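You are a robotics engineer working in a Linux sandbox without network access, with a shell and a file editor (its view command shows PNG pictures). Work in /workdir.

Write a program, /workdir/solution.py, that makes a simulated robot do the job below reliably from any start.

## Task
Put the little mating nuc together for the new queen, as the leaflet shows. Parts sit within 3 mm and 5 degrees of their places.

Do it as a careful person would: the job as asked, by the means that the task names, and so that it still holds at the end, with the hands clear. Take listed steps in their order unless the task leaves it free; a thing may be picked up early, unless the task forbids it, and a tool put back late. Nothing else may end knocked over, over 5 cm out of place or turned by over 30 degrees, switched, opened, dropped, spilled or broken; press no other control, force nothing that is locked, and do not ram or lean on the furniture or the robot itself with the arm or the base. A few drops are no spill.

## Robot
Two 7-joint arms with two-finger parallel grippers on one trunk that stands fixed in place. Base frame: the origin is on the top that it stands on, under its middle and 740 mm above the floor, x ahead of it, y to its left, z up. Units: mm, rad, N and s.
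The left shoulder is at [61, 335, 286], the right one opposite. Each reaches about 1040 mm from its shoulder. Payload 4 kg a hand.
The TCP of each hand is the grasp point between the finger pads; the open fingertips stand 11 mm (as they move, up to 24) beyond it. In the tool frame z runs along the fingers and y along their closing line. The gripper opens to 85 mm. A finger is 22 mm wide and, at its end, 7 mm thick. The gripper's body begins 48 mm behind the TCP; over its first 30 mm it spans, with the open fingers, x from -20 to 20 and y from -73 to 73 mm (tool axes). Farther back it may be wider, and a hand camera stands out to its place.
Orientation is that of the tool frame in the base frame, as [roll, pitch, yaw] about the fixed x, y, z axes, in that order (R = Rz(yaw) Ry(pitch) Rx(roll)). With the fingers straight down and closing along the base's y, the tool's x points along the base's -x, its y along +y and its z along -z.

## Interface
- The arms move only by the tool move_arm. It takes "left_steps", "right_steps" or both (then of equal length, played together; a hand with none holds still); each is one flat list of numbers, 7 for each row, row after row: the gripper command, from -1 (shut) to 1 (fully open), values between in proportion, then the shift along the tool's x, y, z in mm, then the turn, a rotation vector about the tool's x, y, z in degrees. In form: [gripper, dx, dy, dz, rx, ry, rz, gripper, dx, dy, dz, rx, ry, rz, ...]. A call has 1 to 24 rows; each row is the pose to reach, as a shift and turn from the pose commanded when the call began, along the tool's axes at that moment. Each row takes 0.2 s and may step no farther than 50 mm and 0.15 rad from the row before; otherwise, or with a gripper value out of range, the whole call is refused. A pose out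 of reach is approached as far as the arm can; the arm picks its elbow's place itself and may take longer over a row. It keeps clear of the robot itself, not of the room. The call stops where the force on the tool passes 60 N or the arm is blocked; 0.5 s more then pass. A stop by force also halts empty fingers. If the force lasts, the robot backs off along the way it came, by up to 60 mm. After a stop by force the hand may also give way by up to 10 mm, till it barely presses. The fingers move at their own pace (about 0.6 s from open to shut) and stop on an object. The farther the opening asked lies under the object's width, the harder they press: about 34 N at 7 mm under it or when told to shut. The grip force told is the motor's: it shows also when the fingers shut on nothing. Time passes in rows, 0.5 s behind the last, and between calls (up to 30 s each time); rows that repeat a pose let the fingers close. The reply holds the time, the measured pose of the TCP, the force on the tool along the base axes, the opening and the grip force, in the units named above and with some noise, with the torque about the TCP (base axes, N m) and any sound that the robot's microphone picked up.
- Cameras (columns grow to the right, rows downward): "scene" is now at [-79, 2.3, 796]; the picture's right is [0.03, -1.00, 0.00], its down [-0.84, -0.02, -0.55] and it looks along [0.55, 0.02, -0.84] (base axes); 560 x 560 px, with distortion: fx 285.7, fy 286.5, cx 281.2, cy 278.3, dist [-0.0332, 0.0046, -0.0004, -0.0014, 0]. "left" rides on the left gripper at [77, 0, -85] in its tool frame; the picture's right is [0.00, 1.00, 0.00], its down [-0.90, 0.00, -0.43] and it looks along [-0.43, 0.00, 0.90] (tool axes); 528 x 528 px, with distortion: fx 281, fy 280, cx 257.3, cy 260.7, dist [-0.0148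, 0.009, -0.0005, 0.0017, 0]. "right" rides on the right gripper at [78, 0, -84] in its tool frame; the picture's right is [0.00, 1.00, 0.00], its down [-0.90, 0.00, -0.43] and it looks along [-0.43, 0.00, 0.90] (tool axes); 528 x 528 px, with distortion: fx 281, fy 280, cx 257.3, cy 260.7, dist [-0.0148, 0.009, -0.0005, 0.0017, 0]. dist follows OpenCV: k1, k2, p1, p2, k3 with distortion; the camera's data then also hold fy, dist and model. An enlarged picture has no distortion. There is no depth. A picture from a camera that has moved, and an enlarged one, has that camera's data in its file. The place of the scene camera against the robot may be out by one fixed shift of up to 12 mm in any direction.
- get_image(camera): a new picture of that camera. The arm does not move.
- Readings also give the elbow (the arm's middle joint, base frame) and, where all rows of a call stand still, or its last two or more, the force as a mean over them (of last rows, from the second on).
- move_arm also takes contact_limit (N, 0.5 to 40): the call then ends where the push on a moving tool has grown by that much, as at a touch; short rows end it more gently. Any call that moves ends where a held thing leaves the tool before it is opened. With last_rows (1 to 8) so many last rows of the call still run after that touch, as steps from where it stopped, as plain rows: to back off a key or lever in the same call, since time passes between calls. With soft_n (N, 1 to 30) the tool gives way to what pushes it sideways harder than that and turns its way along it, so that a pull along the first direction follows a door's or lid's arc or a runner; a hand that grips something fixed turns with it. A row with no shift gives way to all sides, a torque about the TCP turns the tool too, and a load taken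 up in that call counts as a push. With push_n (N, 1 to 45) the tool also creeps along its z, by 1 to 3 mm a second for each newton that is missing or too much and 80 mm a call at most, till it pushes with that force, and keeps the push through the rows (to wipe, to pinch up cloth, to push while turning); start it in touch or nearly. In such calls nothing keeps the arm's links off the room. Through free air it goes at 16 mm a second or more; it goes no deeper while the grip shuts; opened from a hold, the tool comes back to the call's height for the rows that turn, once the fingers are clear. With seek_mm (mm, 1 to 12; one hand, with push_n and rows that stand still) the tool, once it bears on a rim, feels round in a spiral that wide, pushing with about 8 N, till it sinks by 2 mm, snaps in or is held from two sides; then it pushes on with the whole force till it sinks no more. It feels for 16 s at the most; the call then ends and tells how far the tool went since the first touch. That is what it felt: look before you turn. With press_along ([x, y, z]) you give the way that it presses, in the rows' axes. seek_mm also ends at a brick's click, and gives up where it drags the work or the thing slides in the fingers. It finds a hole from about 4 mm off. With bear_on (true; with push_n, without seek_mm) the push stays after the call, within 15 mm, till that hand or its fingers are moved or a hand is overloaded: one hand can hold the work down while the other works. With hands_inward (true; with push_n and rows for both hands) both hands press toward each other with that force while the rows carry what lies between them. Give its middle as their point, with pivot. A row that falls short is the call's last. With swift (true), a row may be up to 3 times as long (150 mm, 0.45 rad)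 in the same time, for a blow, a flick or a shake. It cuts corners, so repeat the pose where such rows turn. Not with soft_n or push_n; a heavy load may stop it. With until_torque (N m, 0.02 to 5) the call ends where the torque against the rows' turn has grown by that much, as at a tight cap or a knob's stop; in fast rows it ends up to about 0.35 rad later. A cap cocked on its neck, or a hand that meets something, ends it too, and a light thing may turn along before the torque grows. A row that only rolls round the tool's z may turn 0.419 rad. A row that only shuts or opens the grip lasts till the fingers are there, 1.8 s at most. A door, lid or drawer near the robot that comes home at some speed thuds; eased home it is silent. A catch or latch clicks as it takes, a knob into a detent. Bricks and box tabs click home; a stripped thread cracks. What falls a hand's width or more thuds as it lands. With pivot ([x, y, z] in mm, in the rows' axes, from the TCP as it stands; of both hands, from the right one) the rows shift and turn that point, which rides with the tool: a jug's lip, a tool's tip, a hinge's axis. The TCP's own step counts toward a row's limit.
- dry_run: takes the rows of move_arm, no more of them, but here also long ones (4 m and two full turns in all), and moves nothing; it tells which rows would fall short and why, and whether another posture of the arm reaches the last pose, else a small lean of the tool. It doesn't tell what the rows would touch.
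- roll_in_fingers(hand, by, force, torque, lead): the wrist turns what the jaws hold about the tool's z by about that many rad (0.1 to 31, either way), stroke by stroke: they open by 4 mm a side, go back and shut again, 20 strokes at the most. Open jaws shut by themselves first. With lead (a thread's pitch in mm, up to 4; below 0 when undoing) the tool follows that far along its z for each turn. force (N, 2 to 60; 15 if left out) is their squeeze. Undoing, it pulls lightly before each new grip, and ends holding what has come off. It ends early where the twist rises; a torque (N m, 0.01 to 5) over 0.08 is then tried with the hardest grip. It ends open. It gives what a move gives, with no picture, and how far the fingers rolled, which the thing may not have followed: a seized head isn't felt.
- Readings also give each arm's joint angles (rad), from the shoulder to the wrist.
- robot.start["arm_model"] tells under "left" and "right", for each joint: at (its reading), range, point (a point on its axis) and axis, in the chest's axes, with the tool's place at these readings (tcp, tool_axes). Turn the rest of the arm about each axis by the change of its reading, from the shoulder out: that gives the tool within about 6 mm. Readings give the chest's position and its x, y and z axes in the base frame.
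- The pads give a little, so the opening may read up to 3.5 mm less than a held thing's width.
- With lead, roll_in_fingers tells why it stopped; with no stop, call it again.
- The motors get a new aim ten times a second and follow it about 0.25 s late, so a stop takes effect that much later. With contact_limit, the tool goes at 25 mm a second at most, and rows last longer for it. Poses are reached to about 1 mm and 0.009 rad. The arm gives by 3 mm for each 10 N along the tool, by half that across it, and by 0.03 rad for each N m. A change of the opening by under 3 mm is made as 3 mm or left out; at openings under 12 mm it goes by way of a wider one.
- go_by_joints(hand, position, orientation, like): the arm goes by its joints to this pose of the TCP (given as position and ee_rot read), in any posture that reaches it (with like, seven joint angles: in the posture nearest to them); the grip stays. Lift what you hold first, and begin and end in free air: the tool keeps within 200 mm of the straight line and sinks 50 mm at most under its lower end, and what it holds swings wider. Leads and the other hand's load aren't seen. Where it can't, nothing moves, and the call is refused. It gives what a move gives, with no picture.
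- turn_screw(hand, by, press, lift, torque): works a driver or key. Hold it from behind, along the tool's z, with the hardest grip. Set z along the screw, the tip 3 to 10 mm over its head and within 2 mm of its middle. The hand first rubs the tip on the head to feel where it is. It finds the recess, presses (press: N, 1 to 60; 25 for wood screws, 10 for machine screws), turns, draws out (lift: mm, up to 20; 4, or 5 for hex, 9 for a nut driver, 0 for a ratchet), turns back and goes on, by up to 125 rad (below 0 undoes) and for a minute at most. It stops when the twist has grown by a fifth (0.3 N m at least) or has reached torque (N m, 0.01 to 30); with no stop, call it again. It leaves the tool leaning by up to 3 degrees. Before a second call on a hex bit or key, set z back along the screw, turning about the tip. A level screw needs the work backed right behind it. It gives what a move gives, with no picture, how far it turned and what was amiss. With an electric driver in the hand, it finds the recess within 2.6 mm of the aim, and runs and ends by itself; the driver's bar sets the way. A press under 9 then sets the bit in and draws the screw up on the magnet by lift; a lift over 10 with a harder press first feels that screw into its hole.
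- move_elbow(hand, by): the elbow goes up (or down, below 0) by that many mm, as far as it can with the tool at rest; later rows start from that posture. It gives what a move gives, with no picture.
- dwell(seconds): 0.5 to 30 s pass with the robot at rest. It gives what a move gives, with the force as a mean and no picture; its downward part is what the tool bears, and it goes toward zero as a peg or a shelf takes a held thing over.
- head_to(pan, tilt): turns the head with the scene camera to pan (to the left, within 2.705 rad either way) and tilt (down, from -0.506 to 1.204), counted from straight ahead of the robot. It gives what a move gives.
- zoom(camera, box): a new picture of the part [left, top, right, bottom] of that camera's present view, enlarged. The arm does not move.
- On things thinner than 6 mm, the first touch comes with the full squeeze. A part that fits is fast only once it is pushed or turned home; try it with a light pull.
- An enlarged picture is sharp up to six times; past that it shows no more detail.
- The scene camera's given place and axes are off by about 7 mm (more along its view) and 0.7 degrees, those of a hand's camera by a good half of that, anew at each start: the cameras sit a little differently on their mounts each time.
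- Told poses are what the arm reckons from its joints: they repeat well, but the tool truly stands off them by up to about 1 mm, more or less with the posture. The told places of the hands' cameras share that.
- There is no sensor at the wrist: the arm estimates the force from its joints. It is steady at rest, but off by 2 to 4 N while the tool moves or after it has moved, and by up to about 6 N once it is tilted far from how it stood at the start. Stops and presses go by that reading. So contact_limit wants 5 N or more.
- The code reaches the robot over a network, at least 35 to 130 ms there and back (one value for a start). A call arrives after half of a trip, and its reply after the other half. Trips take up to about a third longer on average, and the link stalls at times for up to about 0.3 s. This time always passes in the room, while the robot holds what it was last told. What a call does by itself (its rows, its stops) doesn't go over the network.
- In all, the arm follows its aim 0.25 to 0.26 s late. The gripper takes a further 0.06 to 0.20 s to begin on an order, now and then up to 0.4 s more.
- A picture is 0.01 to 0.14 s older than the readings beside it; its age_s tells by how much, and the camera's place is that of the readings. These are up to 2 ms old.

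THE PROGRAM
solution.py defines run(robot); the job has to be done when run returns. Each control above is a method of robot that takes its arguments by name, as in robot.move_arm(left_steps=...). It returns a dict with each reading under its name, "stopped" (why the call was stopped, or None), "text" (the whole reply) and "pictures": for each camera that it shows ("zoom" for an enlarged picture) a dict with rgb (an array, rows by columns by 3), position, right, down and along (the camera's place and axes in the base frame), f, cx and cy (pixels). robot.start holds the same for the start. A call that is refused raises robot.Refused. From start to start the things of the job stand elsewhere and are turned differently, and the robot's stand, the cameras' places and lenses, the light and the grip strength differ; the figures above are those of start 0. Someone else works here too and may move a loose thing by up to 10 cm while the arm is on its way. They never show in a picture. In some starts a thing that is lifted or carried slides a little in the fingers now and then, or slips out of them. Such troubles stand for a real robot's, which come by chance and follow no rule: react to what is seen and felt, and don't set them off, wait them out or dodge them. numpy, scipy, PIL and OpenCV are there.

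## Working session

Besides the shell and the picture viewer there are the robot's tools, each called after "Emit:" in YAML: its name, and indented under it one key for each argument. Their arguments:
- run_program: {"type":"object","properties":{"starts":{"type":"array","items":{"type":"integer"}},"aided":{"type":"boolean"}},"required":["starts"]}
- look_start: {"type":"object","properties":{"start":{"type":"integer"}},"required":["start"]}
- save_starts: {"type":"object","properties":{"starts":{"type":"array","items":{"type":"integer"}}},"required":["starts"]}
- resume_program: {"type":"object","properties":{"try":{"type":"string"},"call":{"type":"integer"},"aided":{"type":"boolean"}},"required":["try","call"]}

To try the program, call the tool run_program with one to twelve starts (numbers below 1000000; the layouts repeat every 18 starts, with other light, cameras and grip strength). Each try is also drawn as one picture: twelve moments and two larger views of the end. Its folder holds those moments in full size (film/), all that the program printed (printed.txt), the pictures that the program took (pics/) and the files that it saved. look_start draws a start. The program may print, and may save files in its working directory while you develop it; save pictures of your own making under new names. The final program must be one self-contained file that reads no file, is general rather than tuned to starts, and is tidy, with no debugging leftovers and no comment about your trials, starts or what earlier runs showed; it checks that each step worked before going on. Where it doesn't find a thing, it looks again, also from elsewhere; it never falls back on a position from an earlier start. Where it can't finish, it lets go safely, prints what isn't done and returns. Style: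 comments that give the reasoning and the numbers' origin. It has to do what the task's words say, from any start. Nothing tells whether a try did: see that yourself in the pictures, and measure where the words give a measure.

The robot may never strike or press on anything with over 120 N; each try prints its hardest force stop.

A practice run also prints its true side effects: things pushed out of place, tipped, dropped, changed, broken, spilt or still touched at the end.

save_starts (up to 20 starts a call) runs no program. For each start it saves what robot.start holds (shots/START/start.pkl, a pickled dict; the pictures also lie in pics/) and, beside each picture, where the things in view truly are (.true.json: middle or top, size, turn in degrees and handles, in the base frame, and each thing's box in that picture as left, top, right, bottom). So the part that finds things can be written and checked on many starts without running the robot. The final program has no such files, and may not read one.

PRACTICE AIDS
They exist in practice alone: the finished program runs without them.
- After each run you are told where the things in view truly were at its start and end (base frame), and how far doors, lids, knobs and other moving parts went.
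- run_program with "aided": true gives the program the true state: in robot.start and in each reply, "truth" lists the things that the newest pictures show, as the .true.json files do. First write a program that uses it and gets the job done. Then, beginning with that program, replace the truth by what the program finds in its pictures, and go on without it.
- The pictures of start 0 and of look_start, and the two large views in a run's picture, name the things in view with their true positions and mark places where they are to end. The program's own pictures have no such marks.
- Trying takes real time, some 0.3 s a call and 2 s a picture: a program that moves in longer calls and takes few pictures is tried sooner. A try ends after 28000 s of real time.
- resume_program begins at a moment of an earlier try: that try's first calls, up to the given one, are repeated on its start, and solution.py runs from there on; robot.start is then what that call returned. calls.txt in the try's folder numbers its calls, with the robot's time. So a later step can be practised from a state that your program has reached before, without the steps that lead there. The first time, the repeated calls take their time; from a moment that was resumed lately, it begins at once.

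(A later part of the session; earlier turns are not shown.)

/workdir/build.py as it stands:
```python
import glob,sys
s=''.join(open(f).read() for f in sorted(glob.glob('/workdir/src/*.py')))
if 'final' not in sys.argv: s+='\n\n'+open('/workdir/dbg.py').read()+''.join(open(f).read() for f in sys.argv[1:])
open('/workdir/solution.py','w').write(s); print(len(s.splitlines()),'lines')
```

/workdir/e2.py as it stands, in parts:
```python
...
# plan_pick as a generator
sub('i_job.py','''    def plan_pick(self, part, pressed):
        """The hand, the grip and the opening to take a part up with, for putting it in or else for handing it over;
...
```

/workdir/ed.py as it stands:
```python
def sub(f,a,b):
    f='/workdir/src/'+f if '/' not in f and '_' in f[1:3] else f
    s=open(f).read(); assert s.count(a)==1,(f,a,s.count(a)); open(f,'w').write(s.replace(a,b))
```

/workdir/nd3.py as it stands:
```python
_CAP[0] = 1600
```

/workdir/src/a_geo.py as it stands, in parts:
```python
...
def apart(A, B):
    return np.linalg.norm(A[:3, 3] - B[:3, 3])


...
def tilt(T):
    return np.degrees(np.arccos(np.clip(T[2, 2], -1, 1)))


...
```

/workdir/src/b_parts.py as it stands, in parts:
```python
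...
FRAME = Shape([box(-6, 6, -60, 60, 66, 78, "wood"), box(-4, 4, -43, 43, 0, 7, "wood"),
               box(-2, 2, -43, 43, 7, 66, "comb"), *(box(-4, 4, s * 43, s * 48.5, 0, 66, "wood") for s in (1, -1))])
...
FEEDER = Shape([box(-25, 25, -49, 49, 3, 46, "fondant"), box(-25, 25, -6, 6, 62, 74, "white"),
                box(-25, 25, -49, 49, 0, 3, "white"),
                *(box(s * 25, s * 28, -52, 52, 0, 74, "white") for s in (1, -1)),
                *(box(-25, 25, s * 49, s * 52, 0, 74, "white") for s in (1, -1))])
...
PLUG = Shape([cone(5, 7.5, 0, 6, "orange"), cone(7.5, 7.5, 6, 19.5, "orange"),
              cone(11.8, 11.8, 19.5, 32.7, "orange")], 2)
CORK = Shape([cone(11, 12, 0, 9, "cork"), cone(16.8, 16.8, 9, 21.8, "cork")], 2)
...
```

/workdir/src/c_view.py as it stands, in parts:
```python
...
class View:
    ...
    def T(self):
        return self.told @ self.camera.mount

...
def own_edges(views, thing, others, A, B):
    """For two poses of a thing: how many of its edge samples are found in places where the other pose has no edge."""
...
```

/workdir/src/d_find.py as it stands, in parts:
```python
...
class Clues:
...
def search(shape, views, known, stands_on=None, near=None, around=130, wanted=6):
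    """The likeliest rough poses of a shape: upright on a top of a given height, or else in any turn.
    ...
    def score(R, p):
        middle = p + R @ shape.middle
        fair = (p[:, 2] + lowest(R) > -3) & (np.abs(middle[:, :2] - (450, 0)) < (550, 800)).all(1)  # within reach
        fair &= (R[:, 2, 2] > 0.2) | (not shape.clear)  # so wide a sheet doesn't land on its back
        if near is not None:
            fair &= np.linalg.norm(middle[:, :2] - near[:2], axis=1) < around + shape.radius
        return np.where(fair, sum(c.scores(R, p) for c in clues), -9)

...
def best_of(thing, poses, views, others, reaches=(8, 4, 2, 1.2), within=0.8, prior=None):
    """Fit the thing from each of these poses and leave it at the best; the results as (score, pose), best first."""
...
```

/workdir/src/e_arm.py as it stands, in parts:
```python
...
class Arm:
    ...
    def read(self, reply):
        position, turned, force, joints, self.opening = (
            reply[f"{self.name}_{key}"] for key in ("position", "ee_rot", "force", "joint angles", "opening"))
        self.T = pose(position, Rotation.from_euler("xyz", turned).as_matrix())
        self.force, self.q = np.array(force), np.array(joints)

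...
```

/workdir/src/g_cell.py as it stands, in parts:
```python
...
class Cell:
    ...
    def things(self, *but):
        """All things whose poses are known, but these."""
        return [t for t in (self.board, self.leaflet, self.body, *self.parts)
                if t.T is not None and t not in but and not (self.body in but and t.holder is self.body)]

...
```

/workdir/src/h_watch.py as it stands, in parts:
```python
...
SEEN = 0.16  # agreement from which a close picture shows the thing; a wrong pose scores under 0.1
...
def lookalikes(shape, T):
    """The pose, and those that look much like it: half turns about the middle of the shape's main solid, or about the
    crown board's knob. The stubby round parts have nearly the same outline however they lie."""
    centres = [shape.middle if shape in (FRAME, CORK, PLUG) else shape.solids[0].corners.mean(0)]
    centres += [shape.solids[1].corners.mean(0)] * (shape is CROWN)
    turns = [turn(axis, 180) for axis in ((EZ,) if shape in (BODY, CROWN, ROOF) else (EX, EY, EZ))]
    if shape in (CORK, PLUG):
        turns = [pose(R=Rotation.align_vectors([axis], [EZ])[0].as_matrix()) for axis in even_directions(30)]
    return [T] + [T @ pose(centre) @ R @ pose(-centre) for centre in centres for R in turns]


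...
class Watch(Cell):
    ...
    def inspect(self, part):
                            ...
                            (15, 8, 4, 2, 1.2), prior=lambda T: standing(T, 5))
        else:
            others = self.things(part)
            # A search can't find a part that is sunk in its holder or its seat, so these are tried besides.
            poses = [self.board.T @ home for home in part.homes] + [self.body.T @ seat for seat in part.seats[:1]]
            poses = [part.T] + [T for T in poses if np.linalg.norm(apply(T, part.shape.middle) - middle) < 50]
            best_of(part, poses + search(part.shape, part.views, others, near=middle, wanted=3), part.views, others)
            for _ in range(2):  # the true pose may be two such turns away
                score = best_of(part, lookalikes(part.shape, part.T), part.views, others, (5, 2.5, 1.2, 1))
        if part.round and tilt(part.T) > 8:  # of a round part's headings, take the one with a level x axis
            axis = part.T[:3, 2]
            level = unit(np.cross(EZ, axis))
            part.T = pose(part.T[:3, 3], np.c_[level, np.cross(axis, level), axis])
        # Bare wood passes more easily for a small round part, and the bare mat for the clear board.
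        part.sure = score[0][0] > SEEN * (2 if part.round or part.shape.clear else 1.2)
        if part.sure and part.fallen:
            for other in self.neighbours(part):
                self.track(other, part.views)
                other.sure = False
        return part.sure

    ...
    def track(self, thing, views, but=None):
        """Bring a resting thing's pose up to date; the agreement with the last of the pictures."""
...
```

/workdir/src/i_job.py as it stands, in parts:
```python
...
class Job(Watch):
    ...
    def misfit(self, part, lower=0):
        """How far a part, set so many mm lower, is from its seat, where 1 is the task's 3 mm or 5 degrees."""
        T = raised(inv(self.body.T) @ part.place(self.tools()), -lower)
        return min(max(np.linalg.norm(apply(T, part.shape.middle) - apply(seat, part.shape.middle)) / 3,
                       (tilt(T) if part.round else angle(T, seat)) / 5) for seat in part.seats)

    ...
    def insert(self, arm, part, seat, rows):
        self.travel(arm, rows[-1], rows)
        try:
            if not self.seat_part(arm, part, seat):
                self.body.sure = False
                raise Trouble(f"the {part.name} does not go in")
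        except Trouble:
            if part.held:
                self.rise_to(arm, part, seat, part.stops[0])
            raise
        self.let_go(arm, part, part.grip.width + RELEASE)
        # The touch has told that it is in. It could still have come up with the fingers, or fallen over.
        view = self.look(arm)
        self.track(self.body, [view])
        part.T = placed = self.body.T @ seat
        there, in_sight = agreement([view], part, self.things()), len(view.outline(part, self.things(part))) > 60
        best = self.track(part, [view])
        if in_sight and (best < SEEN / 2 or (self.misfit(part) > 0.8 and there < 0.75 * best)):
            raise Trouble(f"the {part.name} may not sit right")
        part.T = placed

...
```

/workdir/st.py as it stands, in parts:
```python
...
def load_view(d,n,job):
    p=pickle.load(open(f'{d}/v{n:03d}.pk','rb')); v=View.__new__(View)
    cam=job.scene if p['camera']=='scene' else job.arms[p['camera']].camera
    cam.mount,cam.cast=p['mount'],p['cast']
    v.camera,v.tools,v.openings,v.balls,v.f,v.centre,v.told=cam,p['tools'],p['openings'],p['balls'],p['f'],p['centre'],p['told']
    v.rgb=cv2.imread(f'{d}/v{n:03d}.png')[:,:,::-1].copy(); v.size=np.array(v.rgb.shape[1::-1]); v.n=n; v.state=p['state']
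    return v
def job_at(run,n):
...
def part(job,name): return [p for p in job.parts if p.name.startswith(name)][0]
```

View /workdir/m.png

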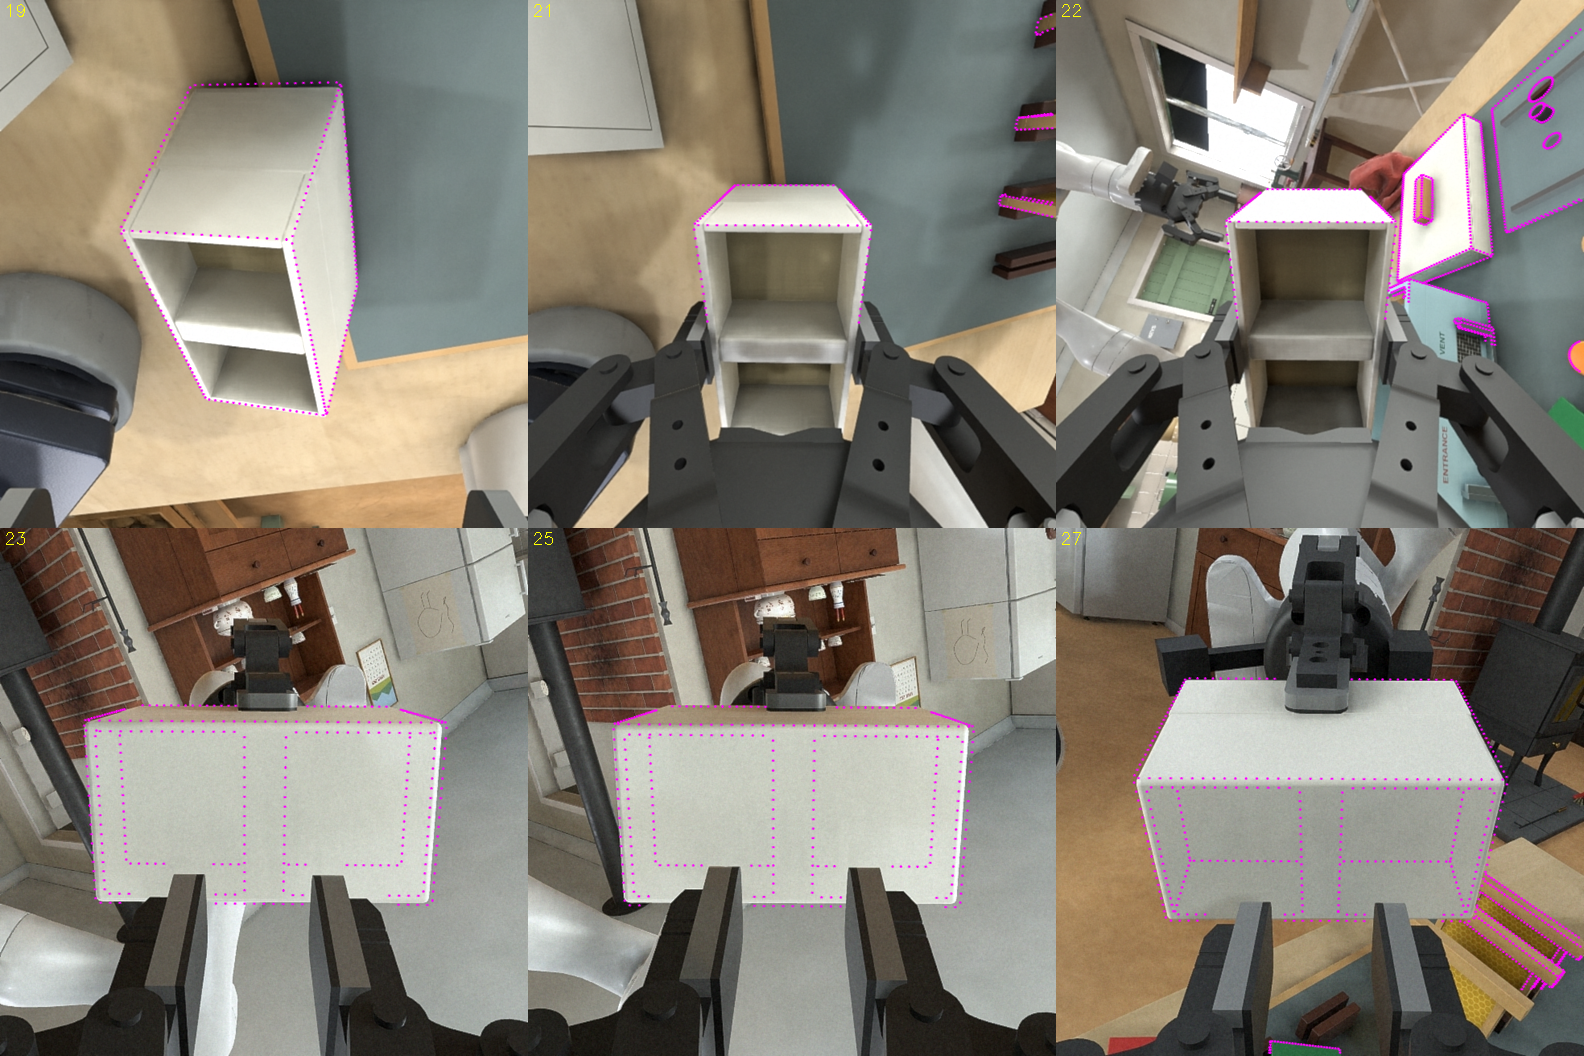

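```bash
cd /workdir && sed -n 100,292p src/c_view.py
```

```text
        return cv2.Sobel(self.smooth, -1, 1, 0, scale=1 / 8), cv2.Sobel(self.smooth, -1, 0, 1, scale=1 / 8)

    def tints(self, pixels=None):
        """The colours at these pixels (or at all), in the terms of COLOURS."""
        level = np.log((self.smooth if pixels is None else sample(self.smooth, pixels)) + 8)
        return level @ np.array([[1, 0, 1 / 3], [-1, -1, 1 / 3], [0, 1, 1 / 3]], np.float32) - self.camera.cast

    def grippers(self):
        return [Thing(gripper_shape(round(self.openings[h]), h != self.camera.name), T) for h, T in self.tools.items()]

    def hidden(self, thing, points, things):
        """Which of a thing's points lie behind one of these things or the robot? The grippers are taken 1 mm larger,
        so that their edges are not mistaken for a part's."""
        eye = self.T[:3, 3]
        if thing.shape is PADS:
            return np.full(len(points), thing.holder != self.camera.name)
        return (covered(eye, points, things, self.tools, self.balls)
                | covered(eye, points, self.grippers(), self.tools, inset=-1.0))

    def outline(self, thing, others):
        """Numbers of the thing's edge samples that this picture can show."""
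        edges, T = thing.shape.edges, thing.place(self.tools)
        eye = apply(inv(T), self.T[:3, 3])
        to_eye = unit(eye - edges["points"])
        a, b = np.sum(to_eye * edges["n1"], 1), np.sum(to_eye * edges["n2"], 1)
        shown = (a * b < 0) | (edges["crease"] & (np.minimum(a, b) > 0))
        shown &= np.abs(np.sum(to_eye * edges["along"], 1)) < 0.97
        points = apply(T, edges["points"])
        if thing.shape.clear:  # against the pale nuc a clear sheet's border doesn't show; its holes and its knob do
            border = np.abs(edges["points"][:, :2] / thing.shape.high[:2]).max(1) > 0.99
            bodies = [t for t in others if t.shape is BODY]
            shown &= ~(border & covered(self.T[:3, 3], 3 * points - 2 * self.T[:3, 3], bodies, self.tools, inset=-2))
        numbers = np.flatnonzero(shown & self.contains(self.project(points)[0]))
        hidden = self.hidden(thing, points[numbers], list(others)) | thing.shape.hides(eye, edges["points"][numbers])
        return numbers[~hidden]

    def skin_tints(self, thing, others):
        """The tints at the thing's visible skin samples, and the colours that belong there."""
        skin, T = thing.shape.skin, thing.place(self.tools)
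        eye = apply(inv(T), self.T[:3, 3])
        points = apply(T, skin["points"])
        pixels = self.project(points)[0]
        facing = np.sum(skin["normals"] * unit(eye - skin["points"]), 1) > 0.15
        numbers = np.flatnonzero(facing & self.contains(pixels))
        numbers = numbers[::len(numbers) // 400 + 1]
        hidden = self.hidden(thing, points[numbers], others) | thing.shape.hides(eye, skin["points"][numbers])
        numbers = numbers[~hidden]
        if not len(numbers):
            return np.zeros((0, 3)), numbers
        return self.tints(pixels[numbers, None])[:, 0], skin["colour"][numbers]


class Match:
    """For each visible edge sample of a thing: the picture's four strongest edges that run beside it."""

    def __init__(self, view, thing, others, reach):
        self.view, self.thing = view, thing
        self.numbers = view.outline(thing, others)
        self.count = len(self.numbers)
        if not self.count:
            return
        edges, T = thing.shape.edges, thing.place(view.tools)
        self.points = edges["points"][self.numbers]
        world = apply(T, self.points)
        self.pixels, depth = view.project(world)
        along = unit(view.project(world + edges["along"][self.numbers] @ T[:3, :3].T)[0] - self.pixels)
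        self.across = along[:, ::-1] * (1, -1)
        self.mm = depth / view.f
        half = int(np.clip(reach / np.median(self.mm), 3, 60)) + 1
        line = self.pixels[:, None] + np.arange(-half, half + 1)[None, :, None] * self.across[:, None]
        gx, gy = (sum(sample(g, line + k * along[:, None]) for k in (-1.5, 0, 1.5)) / 3 for g in view.slopes)
        cx, cy = self.across.T[:, :, None, None].astype(np.float32)
        strength = np.linalg.norm(gx * cx + gy * cy, axis=2)
        slanted = np.linalg.norm(gy * cx - gx * cy, axis=2)
        before, here, after = strength[:, :-2], strength[:, 1:-1], strength[:, 2:]
        peaks = np.where((here >= before) & (here > after) & (slanted[:, 1:-1] < 0.6 * here), here, 0)
        peaks /= sample(view.smooth, line[:, 1:-1]).mean(2) + 25  # so that shade hides no edge
        best = np.argsort(-peaks, axis=1)[:, :4]
        before, here, after, peaks = (np.take_along_axis(a, best, 1) for a in (before, here, after, peaks))
        self.found = best + 1 - half + np.clip((after - before) / (2 * (2 * here - before - after) + 1e-9), -1, 1)
        # A slope of 0.012 a pixel is the grain of the pictures; from about 0.05 on an edge is beyond doubt.
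        self.trust = np.clip((peaks - 0.012) / 0.04, 0, 1) * (0.6 + 0.4 * peaks / (peaks[:, :1] + 1e-9))
        self.trust *= 0.1 + 0.9 * self.right_colours(T, depth)

    def right_colours(self, T, depth):
        """An edge counts where the part's colour lies on the part's side, and not beyond its outline."""
        view, shape = self.view, self.thing.shape
        eye, sides = view.T[:3, 3], (2, -2)
        ends = [eye + view.rays(self.pixels + k * self.across) * 3 * depth[:, None] for k in sides]
        wanted = [shape.colour_on(apply(inv(T), eye), apply(inv(T), e))[:, None] for e in ends]
        tints = [view.tints(self.pixels[:, None] + (self.found + k)[..., None] * self.across[:, None]) for k in sides]
        right = np.ones_like(self.found)
        for mine, opposite, tint, beyond in zip(wanted, wanted[::-1], tints, tints[::-1]):
            if shape.clear:  # a clear sheet lightens whatever lies behind it
                right *= np.where((mine == COLOUR_NUMBER["clear"]) & (opposite < 0), 0.3 + 0.7 * (
                    (tint[..., 2] > beyond[..., 2]) | (beyond[..., 2] > 5.1)), 1)
                continue
            outside = np.where(opposite < 0, 1, 1 - 0.6 * likeness(tint, opposite))
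            right *= np.where(mine < 0, outside, 0.15 + 0.85 * likeness(tint, mine))
        return right

    def misses(self, spread):
        """For each sample: mm from the model's edge to the likeliest edge of the picture, and its weight."""
        pixels = self.view.project(apply(self.thing.place(self.view.tools), self.points))[0]
        miss = (self.found - np.sum((pixels - self.pixels) * self.across, 1)[:, None]) * self.mm[:, None]
        spread = np.maximum(spread, 0.8 * self.mm)[:, None]
        weight = self.trust * np.exp(-0.5 * (miss / spread) ** 2)
        pick = np.arange(self.count), weight.argmax(1)
        return miss[pick], weight[pick]

    def gradients(self):
        """How the misses shrink with a step of the thing, and with a step of the camera on its mount."""
        view, thing = self.view, self.thing
        T, C = thing.place(view.tools), view.T
        world = apply(T, self.points)
        local = (world - C[:3, 3]) @ C[:3, :3]
        g = np.c_[self.across, -np.sum(self.across * local[:, :2], 1) / local[:, 2]]
        of_camera = -np.c_[g, np.cross(local, g)]
        parent = thing.frame(view.tools)[:3, :3]
        g, lever = g @ C[:3, :3].T @ parent, (world - apply(T, thing.shape.middle)) @ parent
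        return np.c_[g, np.cross(lever, g)], of_camera


def fit(views, things, others=(), reaches=(6, 3, 1.5), priors=None, cameras=()):
    """Move the things, and the given cameras on their mounts, till the shapes' edges lie on the pictures' edges.

    reaches: how far off (mm) edges are sought, round by round. priors: for a thing, the pose that is expected and six
    standard deviations (mm and rad, about its middle).
    """
    priors = priors or {}
    size = 6 * (len(things) + len(cameras))
    middles = [pose(t.shape.middle) for t in things]
    for reach in reaches:
        matches = [(i, Match(view, thing, [t for t in (*things, *others) if t is not thing], reach))
                   for view in views for i, thing in enumerate(things)]
        for spread in reach * np.array([0.6, 0.45, 0.3, 0.2]):
            H, b = np.zeros((size, size)), np.zeros(size)
            for i, match in matches:
                if not match.count:
                    continue
                miss, weight = match.misses(spread)
                J = np.zeros((match.count, size))
                J[:, 6 * i:6 * i + 6], of_camera = match.gradients()
                if match.view.camera in cameras:
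                    k = 6 * (len(things) + cameras.index(match.view.camera))
                    J[:, k:k + 6] = of_camera
                # Neighbouring samples err together, so each counts for less than its own precision.
                weight = weight / (0.3 + 2 * match.mm + spread) ** 2
                H += J.T @ (J * weight[:, None])
                b += J.T @ (weight * miss)
            pulls = [(step_between(t.T @ m, priors[t][0] @ m), priors[t][1]) if t in priors
                     else (np.zeros(6), [10] * 3 + [0.2] * 3) for t, m in zip(things, middles)]
            # The task tells how far off the cameras are: about 4 mm and 0.4 degrees, the scene camera more.
            pulls += [(step_between(c.mount, np.eye(4)), np.repeat((12, 0.012) if c.name == "scene" else (6, 0.005), 3))
                      for c in cameras]
            for i, (pull, sigma) in enumerate(pulls):
                block = np.arange(6 * i, 6 * i + 6)
                H[block, block] += 1 / np.square(sigma)
                b[block] += pull / np.square(sigma)
            steps = np.linalg.solve(H, b).reshape(-1, 6)
            for thing, middle, step in zip(things, middles, steps):
                thing.T = nudged(thing.T @ middle, step) @ inv(middle)
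            for camera, step in zip(cameras, steps[len(things):]):
                camera.mount = camera.mount @ pose(step[:3], rot(step[3:]))


def agreement(views, thing, others=(), within=0.8):
    """How well the pictures bear a thing out, from 0 to 1: the share of its edge that is found (within so many mm)
    times the share of its skin that has the right colour. Ten samples' worth of doubt is added to each."""
    others = [t for t in others if t is not thing]
    matches = [Match(view, thing, others, 2 * within) for view in views]
    found = np.concatenate([m.misses(within)[1] for m in matches if m.count] + [np.zeros(10)])
    like = np.concatenate([likeness(*view.skin_tints(thing, others)) for view in views] + [np.full(10, 0.5)])
    return found.mean() * like.mean()




def own_edges(views, thing, others, A, B):
    """For two poses of a thing: how many of its edge samples are found in places where the other pose has no edge."""
    counts = np.zeros(2)
    for view in views:
        pair = [Match(view, Thing(thing.shape, T, thing.holder), [t for t in others if t is not thing], 1.6)
                for T in (A, B)]
        for i, (mine, theirs) in enumerate((pair, pair[::-1])):
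            if mine.count and theirs.count:
                way = (mine.pixels[:, None] - theirs.pixels) * mine.mm[:, None, None]
                near = np.linalg.norm(way, axis=2) < thing.shape.gap
                shared = near & (np.abs(np.sum(way * theirs.across, 2)) < 1.2)
                counts[i] += mine.misses(0.8)[1][~shared.any(1)].sum()
    return counts
```

```bash
cd /workdir && export OMP_NUM_THREADS=1 OPENBLAS_NUM_THREADS=1; python lg.py 024_start89 5-10 110 | cut -c1-260
```

```text
vent slide v55l v56l v57l
 best vent slide inspect 0.74 0.74 0.50 0.01 (504.0 -42.2 9.6|70.6 -0.2 147.4)
 best vent slide inspect 0.74 0.54 0.50 0.01 (504.0 -42.2 9.6|70.6 -0.2 147.4)
 best vent slide inspect 0.74 0.54 0.50 0.01 (504.0 -42.2 9.6|70.6 -0.2 147.4)
== plan vent slide left w 48 56 cost 4.4 (-2.0 13.1 40.8|172.0 70.0 90.0) lean 8 5.6s
#149 t248 l travel<reach_for n=8 err [ 0.3 0.4 -0.9] 0.33 F [-2.5 -0.4 -0.7] o56.1  v58l 0.72 d0.1 (504.0 -42.1 9.6|70.5 -0.2 147.4) inbody (16.9 117.2 0.7|70.5 -0.2 -109.1)
#151 t249 l close_on n=2 err [0.3 0.1 0.3] 0.28 F [-2.5 -0.4 -0.7] o56.1 
#152 t251 l feel_to n=5 err [-0.1 0.2 -0.4] 0.00 F [-2.4 -0.8 0.5] o56.1 
#153 t253 l jaws n=1 err [-0.2 -0.1 0.3] 0.00 F [-2.6 -0.5 0.4] o49.0 
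#154 t254 l feel_to n=3 err [-0.2 0. -0.3] 0.00 F [-1.3 -0.6 -2.7] o49.0 
#155 t255 l travel n=2 err [-0.2 0.2 0.7] 0.00 F [-1.1 -0.2 -1.5] o49.0  v59l 0.66 d0.3 slid (-0.4 -0.0 -0.2|-0.0 0.1 0.1) inbody (16.5 116.9 44.4|70.4 -0.4 -108.9)
#158 t263 l travel n=30 err [0.6 0.2 0.8] 0.23 F [-2.8 -2.2 -0.3] o48.3  v60l 0.74 d0.1 slid (-0.3 -0.0 -0.2|-0.0 0.1 0.1) inbody (-74.0 154.8 190.6|35.1 4.8 96.5)
#161 t271 r travel n=34 err [-0.1 0. 0.7] 0.21 F [ 0.6 0.6 -1.2] o25.5  v61r 0.54 d2.4 (563.3 39.1 199.2|35.2 4.4 -8.0) inbody (-75.7 155.9 190.3|35.2 4.4 95.5)
#163 t272 r close_on n=3 err [-0. 0.5 -0.2] 0.33 F [ 0.8 -0.1 -0.5] o25.5 
#164 t274 r feel_to n=5 err [-0. -0.4 -0.2] 0.06 F [ 0.2 0.6 -0.3] o25.5 
#165 t275 r jaws n=1 err [ 0. -0.1 0.1] 0.00 F [-0.1 0.7 0. ] o13.9 
#166 t276 l jaws n=1 err [0. 0. 0.] 0.00 F [-2.6 -2.6 -0.4] o59.8 
#167 t277 l hand_over n=4 err [-0.2 0.5 0.4] 0.11 F [-2.3 -3.5 -0.3] o59.8  v62r 0.52 d0.7 slid (-0.7 0.0 0.3|-0.0 -0.2 -0.0) inbody (-76.3 156.4 190.5|35.5 4.0 95.5)
#171 t289 r travel n=34 err [ 0.5 0.9 -0.6] 0.34 F [ 1.3 -0.2 -0.9] o13.9  v63r 0.56 d5.1 SLIP 5.1 slid (-0.9 0.1 4.7|-0.0 1.1 -0.0) inbody (46.8 -75.2 117.7|-1.5 0.1 -0.2) v64l |b 0.42 d0.8 0.54 d2.9 SLIP 4.0 JOINT slid (-1.4 0.1 1.9|-0.0 2.3 -0.1) inbody (46
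#175 t294 r rise_to n=1 err [-0.9 0. 0.4] 0.11 F [ 1. -0.5 -1.9] o13.9 
!!!! Trouble('the vent slide does not go in')

vent slide v65l v66l
 best nuc body inspect 0.39 0.39 0.34 0.34 0.03 0.03 (393.8 1.6 9.0|-0.1 -0.1 -103.4)
#184 t323 r travel<set_down n=26 err [-0.1 0.3 -0.2] 0.18 F [-0.6 0.2 -0.1] o13.9 
#185 t325 r feel_to<set_down n=7 err [-0. -0.9 1.2] 0.32 F [-1.9 -1.1 1.5] o13.9 
#186 t326 r jaws<let_go<set_down n=1 err [ 0.1 0.2 -0.4] 0.00 F [-0.9 -0.3 0.1] o25.8 
#187 t328 r let_go<set_down n=4 err [ 0.1 0.5 -0.1] 0.24 F [-3.2 -1. -0.2] o85.3 
!!!! Trouble("the vent slide can't be put in as it was held")

vent slide v67r v68r v69r v70r v71l v72l v73s
 best vent slide spot 0.66 0.66 0.26 0.21 0.11 0.01 0.00 0.00 (353.5 -221.4 9.8|69.5 0.0 90.1) v74r v75r v76r
 best vent slide inspect 0.77 0.77 0.76 0.01 (353.6 -220.7 9.2|70.2 -0.5 90.1)
 best vent slide inspect 0.77 0.58 0.51 0.01 (353.6 -220.7 9.2|70.2 -0.6 90.1)
 best vent slide inspect 0.77 0.58 0.51 0.01 (353.6 -220.7 9.2|70.2 -0.6 90.1)
== plan vent slide right w 48 64 cost 2.8 (0.0 16.4 36.0|180.0 70.0 90.0) lean 1 1.5s
#209 t368 r travel<reach_for n=12 err [-0.6 0.3 -0.8] 0.26 F [-0.4 1.4 -1.4] o64.3  v77r 0.72 d0.2 (353.6 -220.9 9.2|70.2 -0.4 90.1) inbody (225.7 12.6 -0.0|70.1 -0.5 -166.4)
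#211 t369 r close_on n=2 err [-0. 0.2 0. ] 0.36 F [-1.2 0.1 0.3] o64.3 
#212 t371 r feel_to n=5 err [ 0.6 -0.5 0.5] 0.17 F [-0.7 0.3 0.9] o64.3 
#213 t372 r jaws n=1 err [-0.1 -0.3 -0.2] 0.47 F [-1.1 -0.1 0.2] o47.9 
#214 t373 r feel_to n=3 err [-0.3 0.6 0.4] 0.06 F [-0.6 -0.2 -2.9] o47.9 
#215 t374 r travel n=1 err [-0.1 -0.1 -0.8] 0.11 F [-0.6 1.8 -1.7] o47.9  v78r 0.76 d0.4 slid (0.2 0.0 0.4|0.0 -0.0 -0.0) inbody (226.7 13.1 26.1|70.1 -0.2 -166.5)
#218 t384 r travel n=39 err [ 0.6 -0.2 -0.4] 0.47 F [-0.9 -0.7 -0.8] o47.9  v79r 0.75 d0.3 slid (0.4 0.0 0.5|0.0 -0.0 -0.0) inbody (-2.8 170.0 190.1|34.9 -0.1 -76.9)
#220 t389 l travel n=20 err [-1.1 -1. 0.4] 0.17 F [-2.1 0.1 -2. ] o26.5  v80l 0.61 d2.9 (559.4 -37.7 198.9|35.2 -0.2 179.7) inbody (-0.0 169.8 190.3|35.1 -0.1 -76.8)
#222 t390 l close_on n=3 err [0.3 0.2 0.1] 0.25 F [-2.9 -2.7 0.7] o26.5 
#223 t392 l feel_to n=5 err [-0.5 0.3 -0.3] 0.00 F [-1.6 -3.4 -0.8] o26.5 
#224 t393 l jaws n=1 err [0.2 0.1 0.4] 0.08 F [-1.2 -3.6 -0.4] o13.9 
#225 t394 r jaws n=1 err [0. 0. 0.] 0.00 F [-0.9 -0.6 -0.8] o59.8 
#226 t396 r hand_over n=4 err [ 0.2 0.5 -0.2] 0.15 F [ 0.8 2.1 -1.8] o59.8  v81l 0.51 d0.2 slid (-0.1 0.0 0.5|-0.0 -0.1 -0.0) inbody (0.1 169.3 190.0|35.2 -0.1 -77.1)
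#230 t408 l travel n=36 err [ 1.1 1.1 -0.9] 0.25 F [-0.3 -0.6 0.3] o13.9  v82l v83r |b 0.50 d2.6 0.51 d0.6 JOINT slid (0.3 0.1 0.0|-0.0 -0.2 -0.0) inbody (47.9 -73.4 123.2|-0.1 -0.4 -0.0)
#234 t415 l feel_to<lower n=14 err [0. 0.1 0.4] 0.00 F [-2.6 -1.8 0.6] o13.9  v84l v85l v86r |b 0.51 d1.3 0.56 d3.5 SLIP 3.6 JOINT slid (-0.4 0.1 1.2|-0.0 2.2 -0.0) inbody (47.6 -72.7 53.9|-2.5 -0.3 -0.0)
#238 t417 l feel_to<lower n=2 err [-0.2 -0.3 -0.4] 0.26 F [-2.2 -2.2 0.1] o13.9 
#239 t419 l feel_to<lower n=5 err [-0.1 0.1 -0.2] 0.00 F [-2.6 -0.7 0.7] o13.9  v87l v88r |b 0.50 d1.7 0.38 d0.0 JOINT slid (-0.4 0.1 1.3|-0.0 2.2 -0.0) inbody (48.0 -70.7 39.9|0.2 -0.1 0.1)
#242 t422 l feel_to<lower n=6 err [-0.2 0.4 0.4] 0.00 F [-2.5 -1.8 0.5] o13.9 
#243 t424 l feel_to<lower n=6 err [-0.5 -0.1 4.6] 0.11 F [-3.7 -0.4 1. ] o13.9 STOP 6 v89l 0.29 d0.1 slid (-0.5 0.1 1.2|-0.0 2.3 -0.0) inbody (48.2 -70.6 7.6|0.2 -0.2 0.2)
 ENTRY vent slide (0.2 -0.3 -0.4|0.2 -0.2 0.2)
#245 t425 l jaws<let_go n=1 err [ 1.1 0.1 -0.1] 0.00 F [-3. -1.6 0.6] o18.7 
#246 t427 l let_go n=4 err [-0.6 0.1 0.1] 0.23 F [-2. -2. -2.] o85.3  v90l |b 0.28 d0.5 0.47 d2.7 (313.8 -28.1 15.2|0.2 0.1 -103.0) inbody (47.8 -71.5 5.9|0.3 0.1 0.3)
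!!!! Trouble('the vent slide may not sit right')

vent slide v91r v92r v93r
 best vent slide inspect 0.29 0.28 0.28 0.00 0.00 (320.9 -31.9 18.0|6.5 -1.7 -103.6)
 best vent slide inspect 0.29 0.17 0.14 0.11 (320.9 -32.1 18.0|6.5 -1.8 -103.6)
 best vent slide inspect 0.28 0.20 0.17 0.11 (320.9 -32.0 18.0|6.5 -1.8 -103.6) |b 0.26 d1.2
== plan vent slide left w 14 30 cost 3.4 (0.0 -15.5 86.5|180.0 0.0 90.0) lean 7 0.3s
#258 t460 l travel<reach_for n=12 err [-0.3 -0.5 -1.5] 0.30 F [-2.8 -0.8 -1. ] o29.9  v94l 0.38 d0.2 (320.9 -31.9 17.9|6.5 -1.9 -103.6) inbody (50.4 -64.4 8.6|6.6 -1.9 -0.2)
#260 t461 l close_on n=2 err [0.6 0.3 0. ] 0.16 F [-3.8 -0.9 0.2] o29.9 
#261 t462 l feel_to n=5 err [-0.8 0.7 0.3] 0.16 F [-2.8 -2.9 0.5] o29.6 
#262 t464 l jaws n=1 err [ 1. -0.2 0. ] 0.00 F [-2. -2.9 0.2] o13.9 
#263 t465 l feel_to n=3 err [-0.2 -0.4 0.1] 0.15 F [-3.6 -0.6 -2.5] o13.9 
#264 t466 l travel n=4 err [0. 0.1 0.1] 0.00 F [-2.9 -1.4 -1.7] o13.9  v95l 0.60 d7.3 SLIP 7.3 slid (-0.9 -0.2 0.2|0.1 -4.4 -0.0) inbody (49.5 -71.6 114.1|2.4 -1.8 -0.2)
#266 t468 l travel n=1 err [0.2 0.2 0.1] 0.17 F [-2.6 -0.8 -0.7] o13.9  v96l v97r |b 0.49 d1.3 0.65 d0.5 JOINT slid (-0.7 -0.2 -0.2|0.2 -4.4 -0.1) inbody (46.8 -71.9 123.7|-0.1 0.1 -0.1)
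#270 t476 l feel_to<lower n=14 err [-0.4 -0.1 -1.1] 0.18 F [-1.9 -0.7 -1. ] o13.9  v98l v99l v100r |b 0.50 d1.4 0.63 d0.6 JOINT slid (-0.9 -0.1 0.2|0.1 -4.4 -0.1) inbody (48.5 -70.8 54.7|-0.1 0.2 -0.1)
#274 t478 l feel_to<lower n=1 err [ 0.1 -0.5 0.9] 0.13 F [-2.6 -0.6 -0.3] o13.9 
#275 t480 l feel_to<lower n=5 err [-0. 0.1 0.1] 0.13 F [-2.1 -2. 0.6] o13.9  v101l v102r |b 0.50 d1.8 0.50 d0.2 JOINT slid (-0.7 -0.1 0.2|0.1 -4.4 -0.0) inbody (48.0 -69.8 39.9|-0.0 0.1 -0.1)
#278 t483 l feel_to<lower n=6 err [-0.1 0.3 -0.8] 0.00 F [-1.8 -2.3 -1.8] o13.9 
#279 t485 l feel_to<lower n=6 err [ 0.4 -0.3 4.1] 0.00 F [-3.1 -2.2 -0.1] o13.9 STOP 6 v103l 0.04 d0.2 slid (-0.8 -0.2 0.2|0.1 -4.4 -0.0) inbody (48.1 -69.9 7.1|0.0 0.1 -0.2)
 ENTRY vent slide (0.1 0.4 -0.9|0.0 0.1 -0.2)
#281 t486 l jaws<let_go n=1 err [0. 0.1 0. ] 0.00 F [-3.1 -2.4 -0.7] o18.7 
#282 t488 l let_go n=4 err [-0.7 0.3 0.3] 0.28 F [-3.3 -0.9 -2. ] o85.3  v104l |b 0.28 d0.5 0.44 d1.3 (313.6 -28.1 17.6|0.1 0.0 -103.1) inbody (47.9 -71.4 8.2|0.1 0.0 0.2)

entrance slide v105r v106r v107r
 best entrance slide inspect 0.57 0.57 0.55 0.55 0.02 0.01 (644.1 -105.2 22.4|-82.4 -11.7 106.1)
 best entrance slide inspect 0.75 0.61 0.57 0.55 (574.2 -127.7 31.8|97.5 -12.0 106.2)
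 best entrance slide inspect 0.75 0.61 0.57 0.55 (574.2 -127.7 31.8|97.5 -12.0 106.2)
== plan entrance slide right w 48 64 cost 2.0 (0.0 17.4 18.0|90.0 -90.0 0.0) lean 14 1.6s
#292 t514 r travel<reach_for n=6 err [ 0.6 -0.3 -0.4] 0.22 F [-1.3 -0.2 -0.2] o63.9  v108r 0.77 d0.2 (574.1 -127.6 31.8|97.4 -12.0 106.2) inbody (84.7 204.9 22.5|97.4 -12.0 -150.5)
#294 t516 r close_on n=2 err [0.1 0.3 0.6] 0.11 F [-1. 0.3 0.2] o63.9 
#295 t517 r feel_to n=5 err [-0.1 0.9 0.1] 0.08 F [-0.8 0.3 0.6] o63.9 
#296 t519 r jaws n=1 err [ 0. -1. -0.2] 0.08 F [-0.6 0.6 0. ] o47.9 
#297 t520 r feel_to n=3 err [-0. 0.4 -0. ] 0.06 F [-2.3 0.3 -2.5] o47.9 
#298 t521 r travel n=1 err [-0.4 -0.7 -1.1] 0.17 F [-1.1 0.2 -1.9] o47.9  v109r 0.67 d0.5 slid (-0.3 0.2 0.1|0.0 0.0 0.1) inbody (80.3 228.1 48.4|97.7 -11.9 -150.6)
#300 t526 r travel n=15 err [-0. -0. 0.6] 0.28 F [-0.2 -0.4 -0.5] o47.9  v110r 0.69 d0.1 slid (-0.3 0.2 0.1|-0.0 0.0 0.1) inbody (-1.0 170.3 203.5|44.9 0.2 -76.8)
#302 t530 l travel n=15 err [-2. 0.4 -0.7] 0.41 F [-4.4 -2.1 -1.9] o26.5  v111l 0.62 d2.5 (559.1 -38.4 213.0|44.7 -0.3 179.7) inbody (1.4 169.8 203.7|44.7 -0.2 -77.0)
#304 t532 l close_on n=3 err [-0.8 0.1 -0.3] 0.41 F [-2.4 -2.1 -0.9] o26.5 
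#305 t533 l feel_to n=5 err [ 0.2 -0.3 -0.2] 0.00 F [-3. -2.2 -1. ] o26.5 
#306 t534 l jaws n=1 err [-0.1 0.1 0.3] 0.11 F [-3.1 -2.2 -1. ] o13.9 
#307 t535 r jaws n=1 err [0. 0. 0.] 0.00 F [-0.4 -0.6 -0.3] o59.8 
#308 t537 r hand_over n=4 err [-0.8 0.4 -0.1] 0.00 F [-0.2 0.7 -3.2] o59.8  v112l 0.42 d0.2 slid (-0.1 -0.0 -0.3|0.0 0.3 0.0) inbody (1.2 170.0 203.8|44.6 0.0 -77.1)
#312 t549 l travel n=36 err [-0.1 -0.2 -0.2] 0.44 F [-2.3 -0.1 -0.1] o13.9  v113l 0.60 d5.0 SLIP 5.0 slid (-0.2 -0.0 -0.7|-0.0 3.6 -0.0) inbody (-48.2 -78.4 122.5|-3.4 0.3 -0.3) v114r |b 0.46 d2.0 0.59 d1.2 SLIP 5.4 JOINT slid (0.7 0.0 -1.6|0.0 3.4 -0.0) inbod
#316 t555 l feel_to n=1 err [-0.9 0.1 0.4] 0.18 F [-2. 0.1 -1. ] o13.9  v115l v116r |b 0.45 d1.6 0.58 d0.1 JOINT slid (0.6 0.1 -1.6|0.0 3.4 -0.1) inbody (-48.1 -73.9 123.4|0.1 -0.2 0.0)
#319 t560 l feel_to<lower n=14 err [ 0. -0.1 -0.4] 0.11 F [-2.5 -2.1 0.3] o13.9  v117l v118l v119r |b 0.46 d1.7 0.57 d0.2 JOINT slid (0.6 0.0 -1.4|0.0 3.4 -0.0) inbody (-47.5 -70.3 55.5|0.1 -0.2 0.1)
#323 t562 l feel_to<lower n=1 err [-0.1 0.9 -0. ] 0.11 F [-3.4 -1.2 0.1] o13.9 
#324 t564 l feel_to<lower n=5 err [ 0.1 -0.7 -0.3] 0.11 F [-2.9 -1.6 -0.3] o13.9  v120l v121r |b 0.47 d1.5 0.46 d0.2 JOINT slid (0.6 0.0 -1.6|0.0 3.4 -0.0) inbody (-47.4 -70.0 40.1|-0.0 -0.2 0.1)
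#327 t567 l feel_to<lower n=6 err [0.2 0.5 0. ] 0.11 F [-2.3 -1.8 -1. ] o13.9 
#328 t568 l feel_to<lower n=6 err [ 0.3 -0.7 5.8] 0.00 F [-2.2 -2.4 0.3] o13.9 STOP 5 v122l 0.34 d0.1 slid (0.6 0.0 -1.6|0.0 3.4 -0.0) inbody (-47.4 -69.8 8.8|0.0 -0.2 0.2)
 ENTRY entrance slide (0.6 0.5 0.8|0.0 -0.2 0.2)
#330 t570 l jaws<let_go n=1 err [ 0. 0. -0.1] 0.00 F [-2. -2.3 -0.2] o18.7 
#331 t572 l let_go n=4 err [-0.8 0.5 -0. ] 0.36 F [-2.2 -0.9 -0.6] o84.7  v123l |b 0.22 d0.7 0.61 d2.5 (336.1 64.5 15.0|0.1 0.3 -103.3) inbody (-47.6 -71.0 5.8|0.2 0.2 0.1)
```

```bash
cd /workdir && export OMP_NUM_THREADS=1 OPENBLAS_NUM_THREADS=1; cat > /tmp/e1.py <<'EOF'
from ed import sub
sub('h_watch.py','''shape.middle if shape in (FRAME, CORK, PLUG) else''','''shape.middle if shape in (FRAME, FEEDER, CORK, PLUG) else''')
sub('i_job.py','''        best = self.track(part, [view])
        if in_sight and (best < SEEN / 2 or (self.misfit(part) > 0.8 and there < 0.75 * best)):
''','''        best = self.track(part, [view])
        sunk = min(part.T[2, 3] - placed[2, 3], 0)  # it can't lie too low; one camera just judges depth poorly
        if in_sight and (best < SEEN / 2 or (self.misfit(part, sunk) > 0.8 and there < 0.75 * best)):
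''')
EOF
PYTHONPATH=/workdir python /tmp/e1.py; cat > q23.py <<'EOF'
from st import *
import glob,re
# for every stored feeder inspection: scores of the lookalikes
for run in sys.argv[1:]:
    L=open('runs/%s/log.txt'%run).read().split('\n')
    i=[k for k,l in enumerate(L) if 'best feeder inspect' in l][0]; ns=[int(l.split()[2]) for l in L[:i] if ' view ' in l][-2:]
    job,v=job_at(run,ns[1]); p=part(job,'feeder'); views=[load_view(job.d,ns[0],job),v]; T0=p.T
    r=best_of(p,lookalikes(FEEDER,T0),views,job.things(p),(5,2.5,1.2,1))
    print(run,[('%.2f'%s,int(tilt(T))) for s,T in r],flush=True)
EOF
python q23.py $(ls runs | grep "^024")
```

```text
Traceback (most recent call last):
  File "/workdir/q23.py", line 6, in <module>
    i=[k for k,l in enumerate(L) if 'best feeder inspect' in l][0]; ns=[int(l.split()[2]) for l in L[:i] if ' view ' in l][-2:]
      ~~~~~~~~~~~~~~~~~~~~~~~~~~~~~~~~~~~~~~~~~~~~~~~~~~~~~~~~~^^^
IndexError: list index out of range
```

```bash
cd /workdir && export OMP_NUM_THREADS=1 OPENBLAS_NUM_THREADS=1; python q23.py $(grep -l "best feeder inspect" runs/0{11,15,19,23,24}*/log.txt | cut -d/ -f2)
```

```text
011_start46 [('0.48', 8), ('0.46', 8), ('0.45', 171), ('0.42', 171)]
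no q for left
011_start49 [('0.56', 15), ('0.54', 165), ('0.53', 15), ('0.49', 165)]
015_start62 [('0.49', 89), ('0.47', 89), ('0.41', 90), ('0.38', 90)]
015_start64 [('0.53', 8), ('0.52', 8), ('0.43', 171), ('0.41', 171)]
019_start67 [('0.61', 15), ('0.61', 164), ('0.58', 15), ('0.55', 164)]
019_start68 [('0.51', 29), ('0.51', 29), ('0.48', 150), ('0.45', 150)]
019_start69 [('0.58', 0), ('0.57', 0), ('0.53', 179), ('0.53', 179)]
023_start77 [('0.56', 9), ('0.54', 9), ('0.53', 170), ('0.50', 170)]
023_start82 [('0.51', 8), ('0.50', 8), ('0.43', 171), ('0.42', 171)]
024_start85 [('0.64', 14), ('0.62', 14), ('0.62', 165), ('0.58', 165)]
024_start88 [('0.59', 0), ('0.58', 0), ('0.55', 179), ('0.53', 179)]
```

```bash
cd /workdir && export OMP_NUM_THREADS=1 OPENBLAS_NUM_THREADS=1; cat > q23.py <<'EOF'
from st import *
import glob,re
# for stored inspections: scores of the lookalikes and their own edges against the best
name=sys.argv[1]
for run in sys.argv[2:]:
  L=open('runs/%s/log.txt'%run).read().split('\n')
  for i in [k for k,l in enumerate(L) if 'best %s inspect'%name in l and ' view ' in L[k-1]][:3]:
    ns=[int(l.split()[2]) for l in L[max(i-7,0):i] if ' view ' in l and 'inspect' in l]
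    try: job,v=job_at(run,ns[-1])
    except Exception: continue
    views=[load_view(job.d,n,job) for n in ns]; c=np.array(re.search(r'\((\S+) (\S+) (\S+)\|',L[i+2]).groups(),float)
    ps=[p for p in job.parts if p.name==name and p.T is not None and p.holder is None]
    if not ps: continue
    p=min(ps,key=lambda p:np.linalg.norm(p.T[:3,3]-c)); T0=p.T
    r=best_of(p,lookalikes(p.shape,T0),views,job.things(p),(5,2.5,1.2,1))
    print(run[2:3]+run[-3:],'%.2f/%d'%(r[0][0],tilt(p.T)),[('%.2f'%s,int(tilt(T)),own_edges(views,p,job.things(p),p.T,T).round().astype(int).tolist()) for s,T in r[1:4] if s>0.6*r[0][0]],flush=True)
EOF
python q23.py feeder $(grep -l "best feeder inspect" runs/0{11,15,19,23,24}*/log.txt | cut -d/ -f2) 2>&1 | grep -v "no q" > /tmp/a.txt &
python q23.py "vent slide" $(grep -l "best vent slide inspect" runs/024*/log.txt | cut -d/ -f2) 2>&1 | grep -v "no q"; wait; cat /tmp/a.txt
```

```text
4t84 0.65/70 [('0.45', 69, [60, 7]), ('0.44', 110, [56, 3])]
4t85 0.72/89 [('0.63', 90, [23, 2]), ('0.51', 90, [29, 4]), ('0.47', 89, [39, 2])]
4t88 0.68/70 [('0.46', 109, [59, 5]), ('0.45', 69, [74, 6])]
4t89 0.74/70 [('0.54', 70, [54, 4]), ('0.50', 109, [58, 3])]
4t89 0.77/70 [('0.58', 70, [58, 4]), ('0.51', 109, [76, 2])]
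4t89 0.25/6 [('0.17', 5, [60, 15])]
4t90 0.57/70 [('0.46', 70, [42, 5]), ('0.40', 109, [47, 4])]
4t92 0.63/76 [('0.46', 76, [32, 8]), ('0.44', 103, [32, 7])]
4t94 0.55/70 [('0.45', 70, [40, 4]), ('0.38', 109, [53, 5])]
4t95 0.68/69 [('0.54', 69, [22, 12]), ('0.54', 110, [19, 14])]
1t46 0.48/8 [('0.46', 8, [5, 13]), ('0.45', 171, [261, 0]), ('0.42', 171, [261, 10])]
1t49 0.56/15 [('0.54', 165, [236, 0]), ('0.53', 15, [2, 23]), ('0.49', 165, [234, 12])]
5t62 0.49/89 [('0.47', 89, [5, 11]), ('0.41', 90, [132, 56]), ('0.38', 90, [130, 63])]
5t62 0.68/89 [('0.65', 89, [3, 11]), ('0.53', 90, [0, 22]), ('0.49', 90, [0, 26])]
5t62 0.71/89 [('0.70', 89, [18, 0]), ('0.53', 90, [0, 28]), ('0.53', 90, [43, 15])]
5t64 0.53/8 [('0.52', 8, [1, 14]), ('0.43', 171, [165, 3]), ('0.41', 171, [164, 11])]
9t67 0.61/15 [('0.61', 164, [265, 0]), ('0.58', 15, [5, 31]), ('0.55', 164, [258, 14])]
9t68 0.51/29 [('0.51', 29, [9, 6]), ('0.48', 150, [217, 3]), ('0.45', 150, [211, 3])]
9t69 0.58/0 [('0.57', 0, [0, 6]), ('0.53', 179, [183, 0]), ('0.53', 179, [181, 0])]
9t69 0.63/90 [('0.61', 89, [0, 34]), ('0.58', 90, [0, 13]), ('0.58', 89, [0, 44])]
3t77 0.56/9 [('0.54', 9, [4, 22]), ('0.53', 170, [238, 0]), ('0.50', 170, [240, 17])]
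3t82 0.51/8 [('0.50', 8, [0, 5]), ('0.43', 171, [200, 0]), ('0.42', 171, [200, 0])]
4t85 0.64/14 [('0.62', 14, [14, 15]), ('0.62', 165, [267, 0]), ('0.58', 165, [267, 16])]
4t85 0.59/0 [('0.58', 0, [10, 18]), ('0.51', 179, [283, 0]), ('0.48', 179, [283, 14])]
4t88 0.59/0 [('0.58', 0, [6, 17]), ('0.55', 179, [247, 0]), ('0.53', 179, [249, 17])]
```

```bash
cd /workdir && export OMP_NUM_THREADS=1 OPENBLAS_NUM_THREADS=1; cat > /tmp/e1.py <<'EOF'
from ed import sub
sub('h_watch.py','''                score = best_of(part, lookalikes(part.shape, part.T), part.views, others, (5, 2.5, 1.2, 1))
''','''                score = best_of(part, lookalikes(part.shape, part.T), part.views, others, (5, 2.5, 1.2, 1))
            # A box on its head has the outline of an open one, and fits as well; the edges within tell them apart.
            for rival, T in score[1:4]:
                mine, theirs = own_edges(part.views, part, others, part.T, T)
                if rival > 0.7 * score[0][0] and theirs > 3 * mine + 60:
                    part.T = T
''')
sub('c_view.py','''like.mean()




def own_edges''','''like.mean()


def own_edges''')
EOF
PYTHONPATH=/workdir python /tmp/e1.py; python build.py nd3.py; awk 'length>120' src/*.py
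```

```text
2366 lines
```

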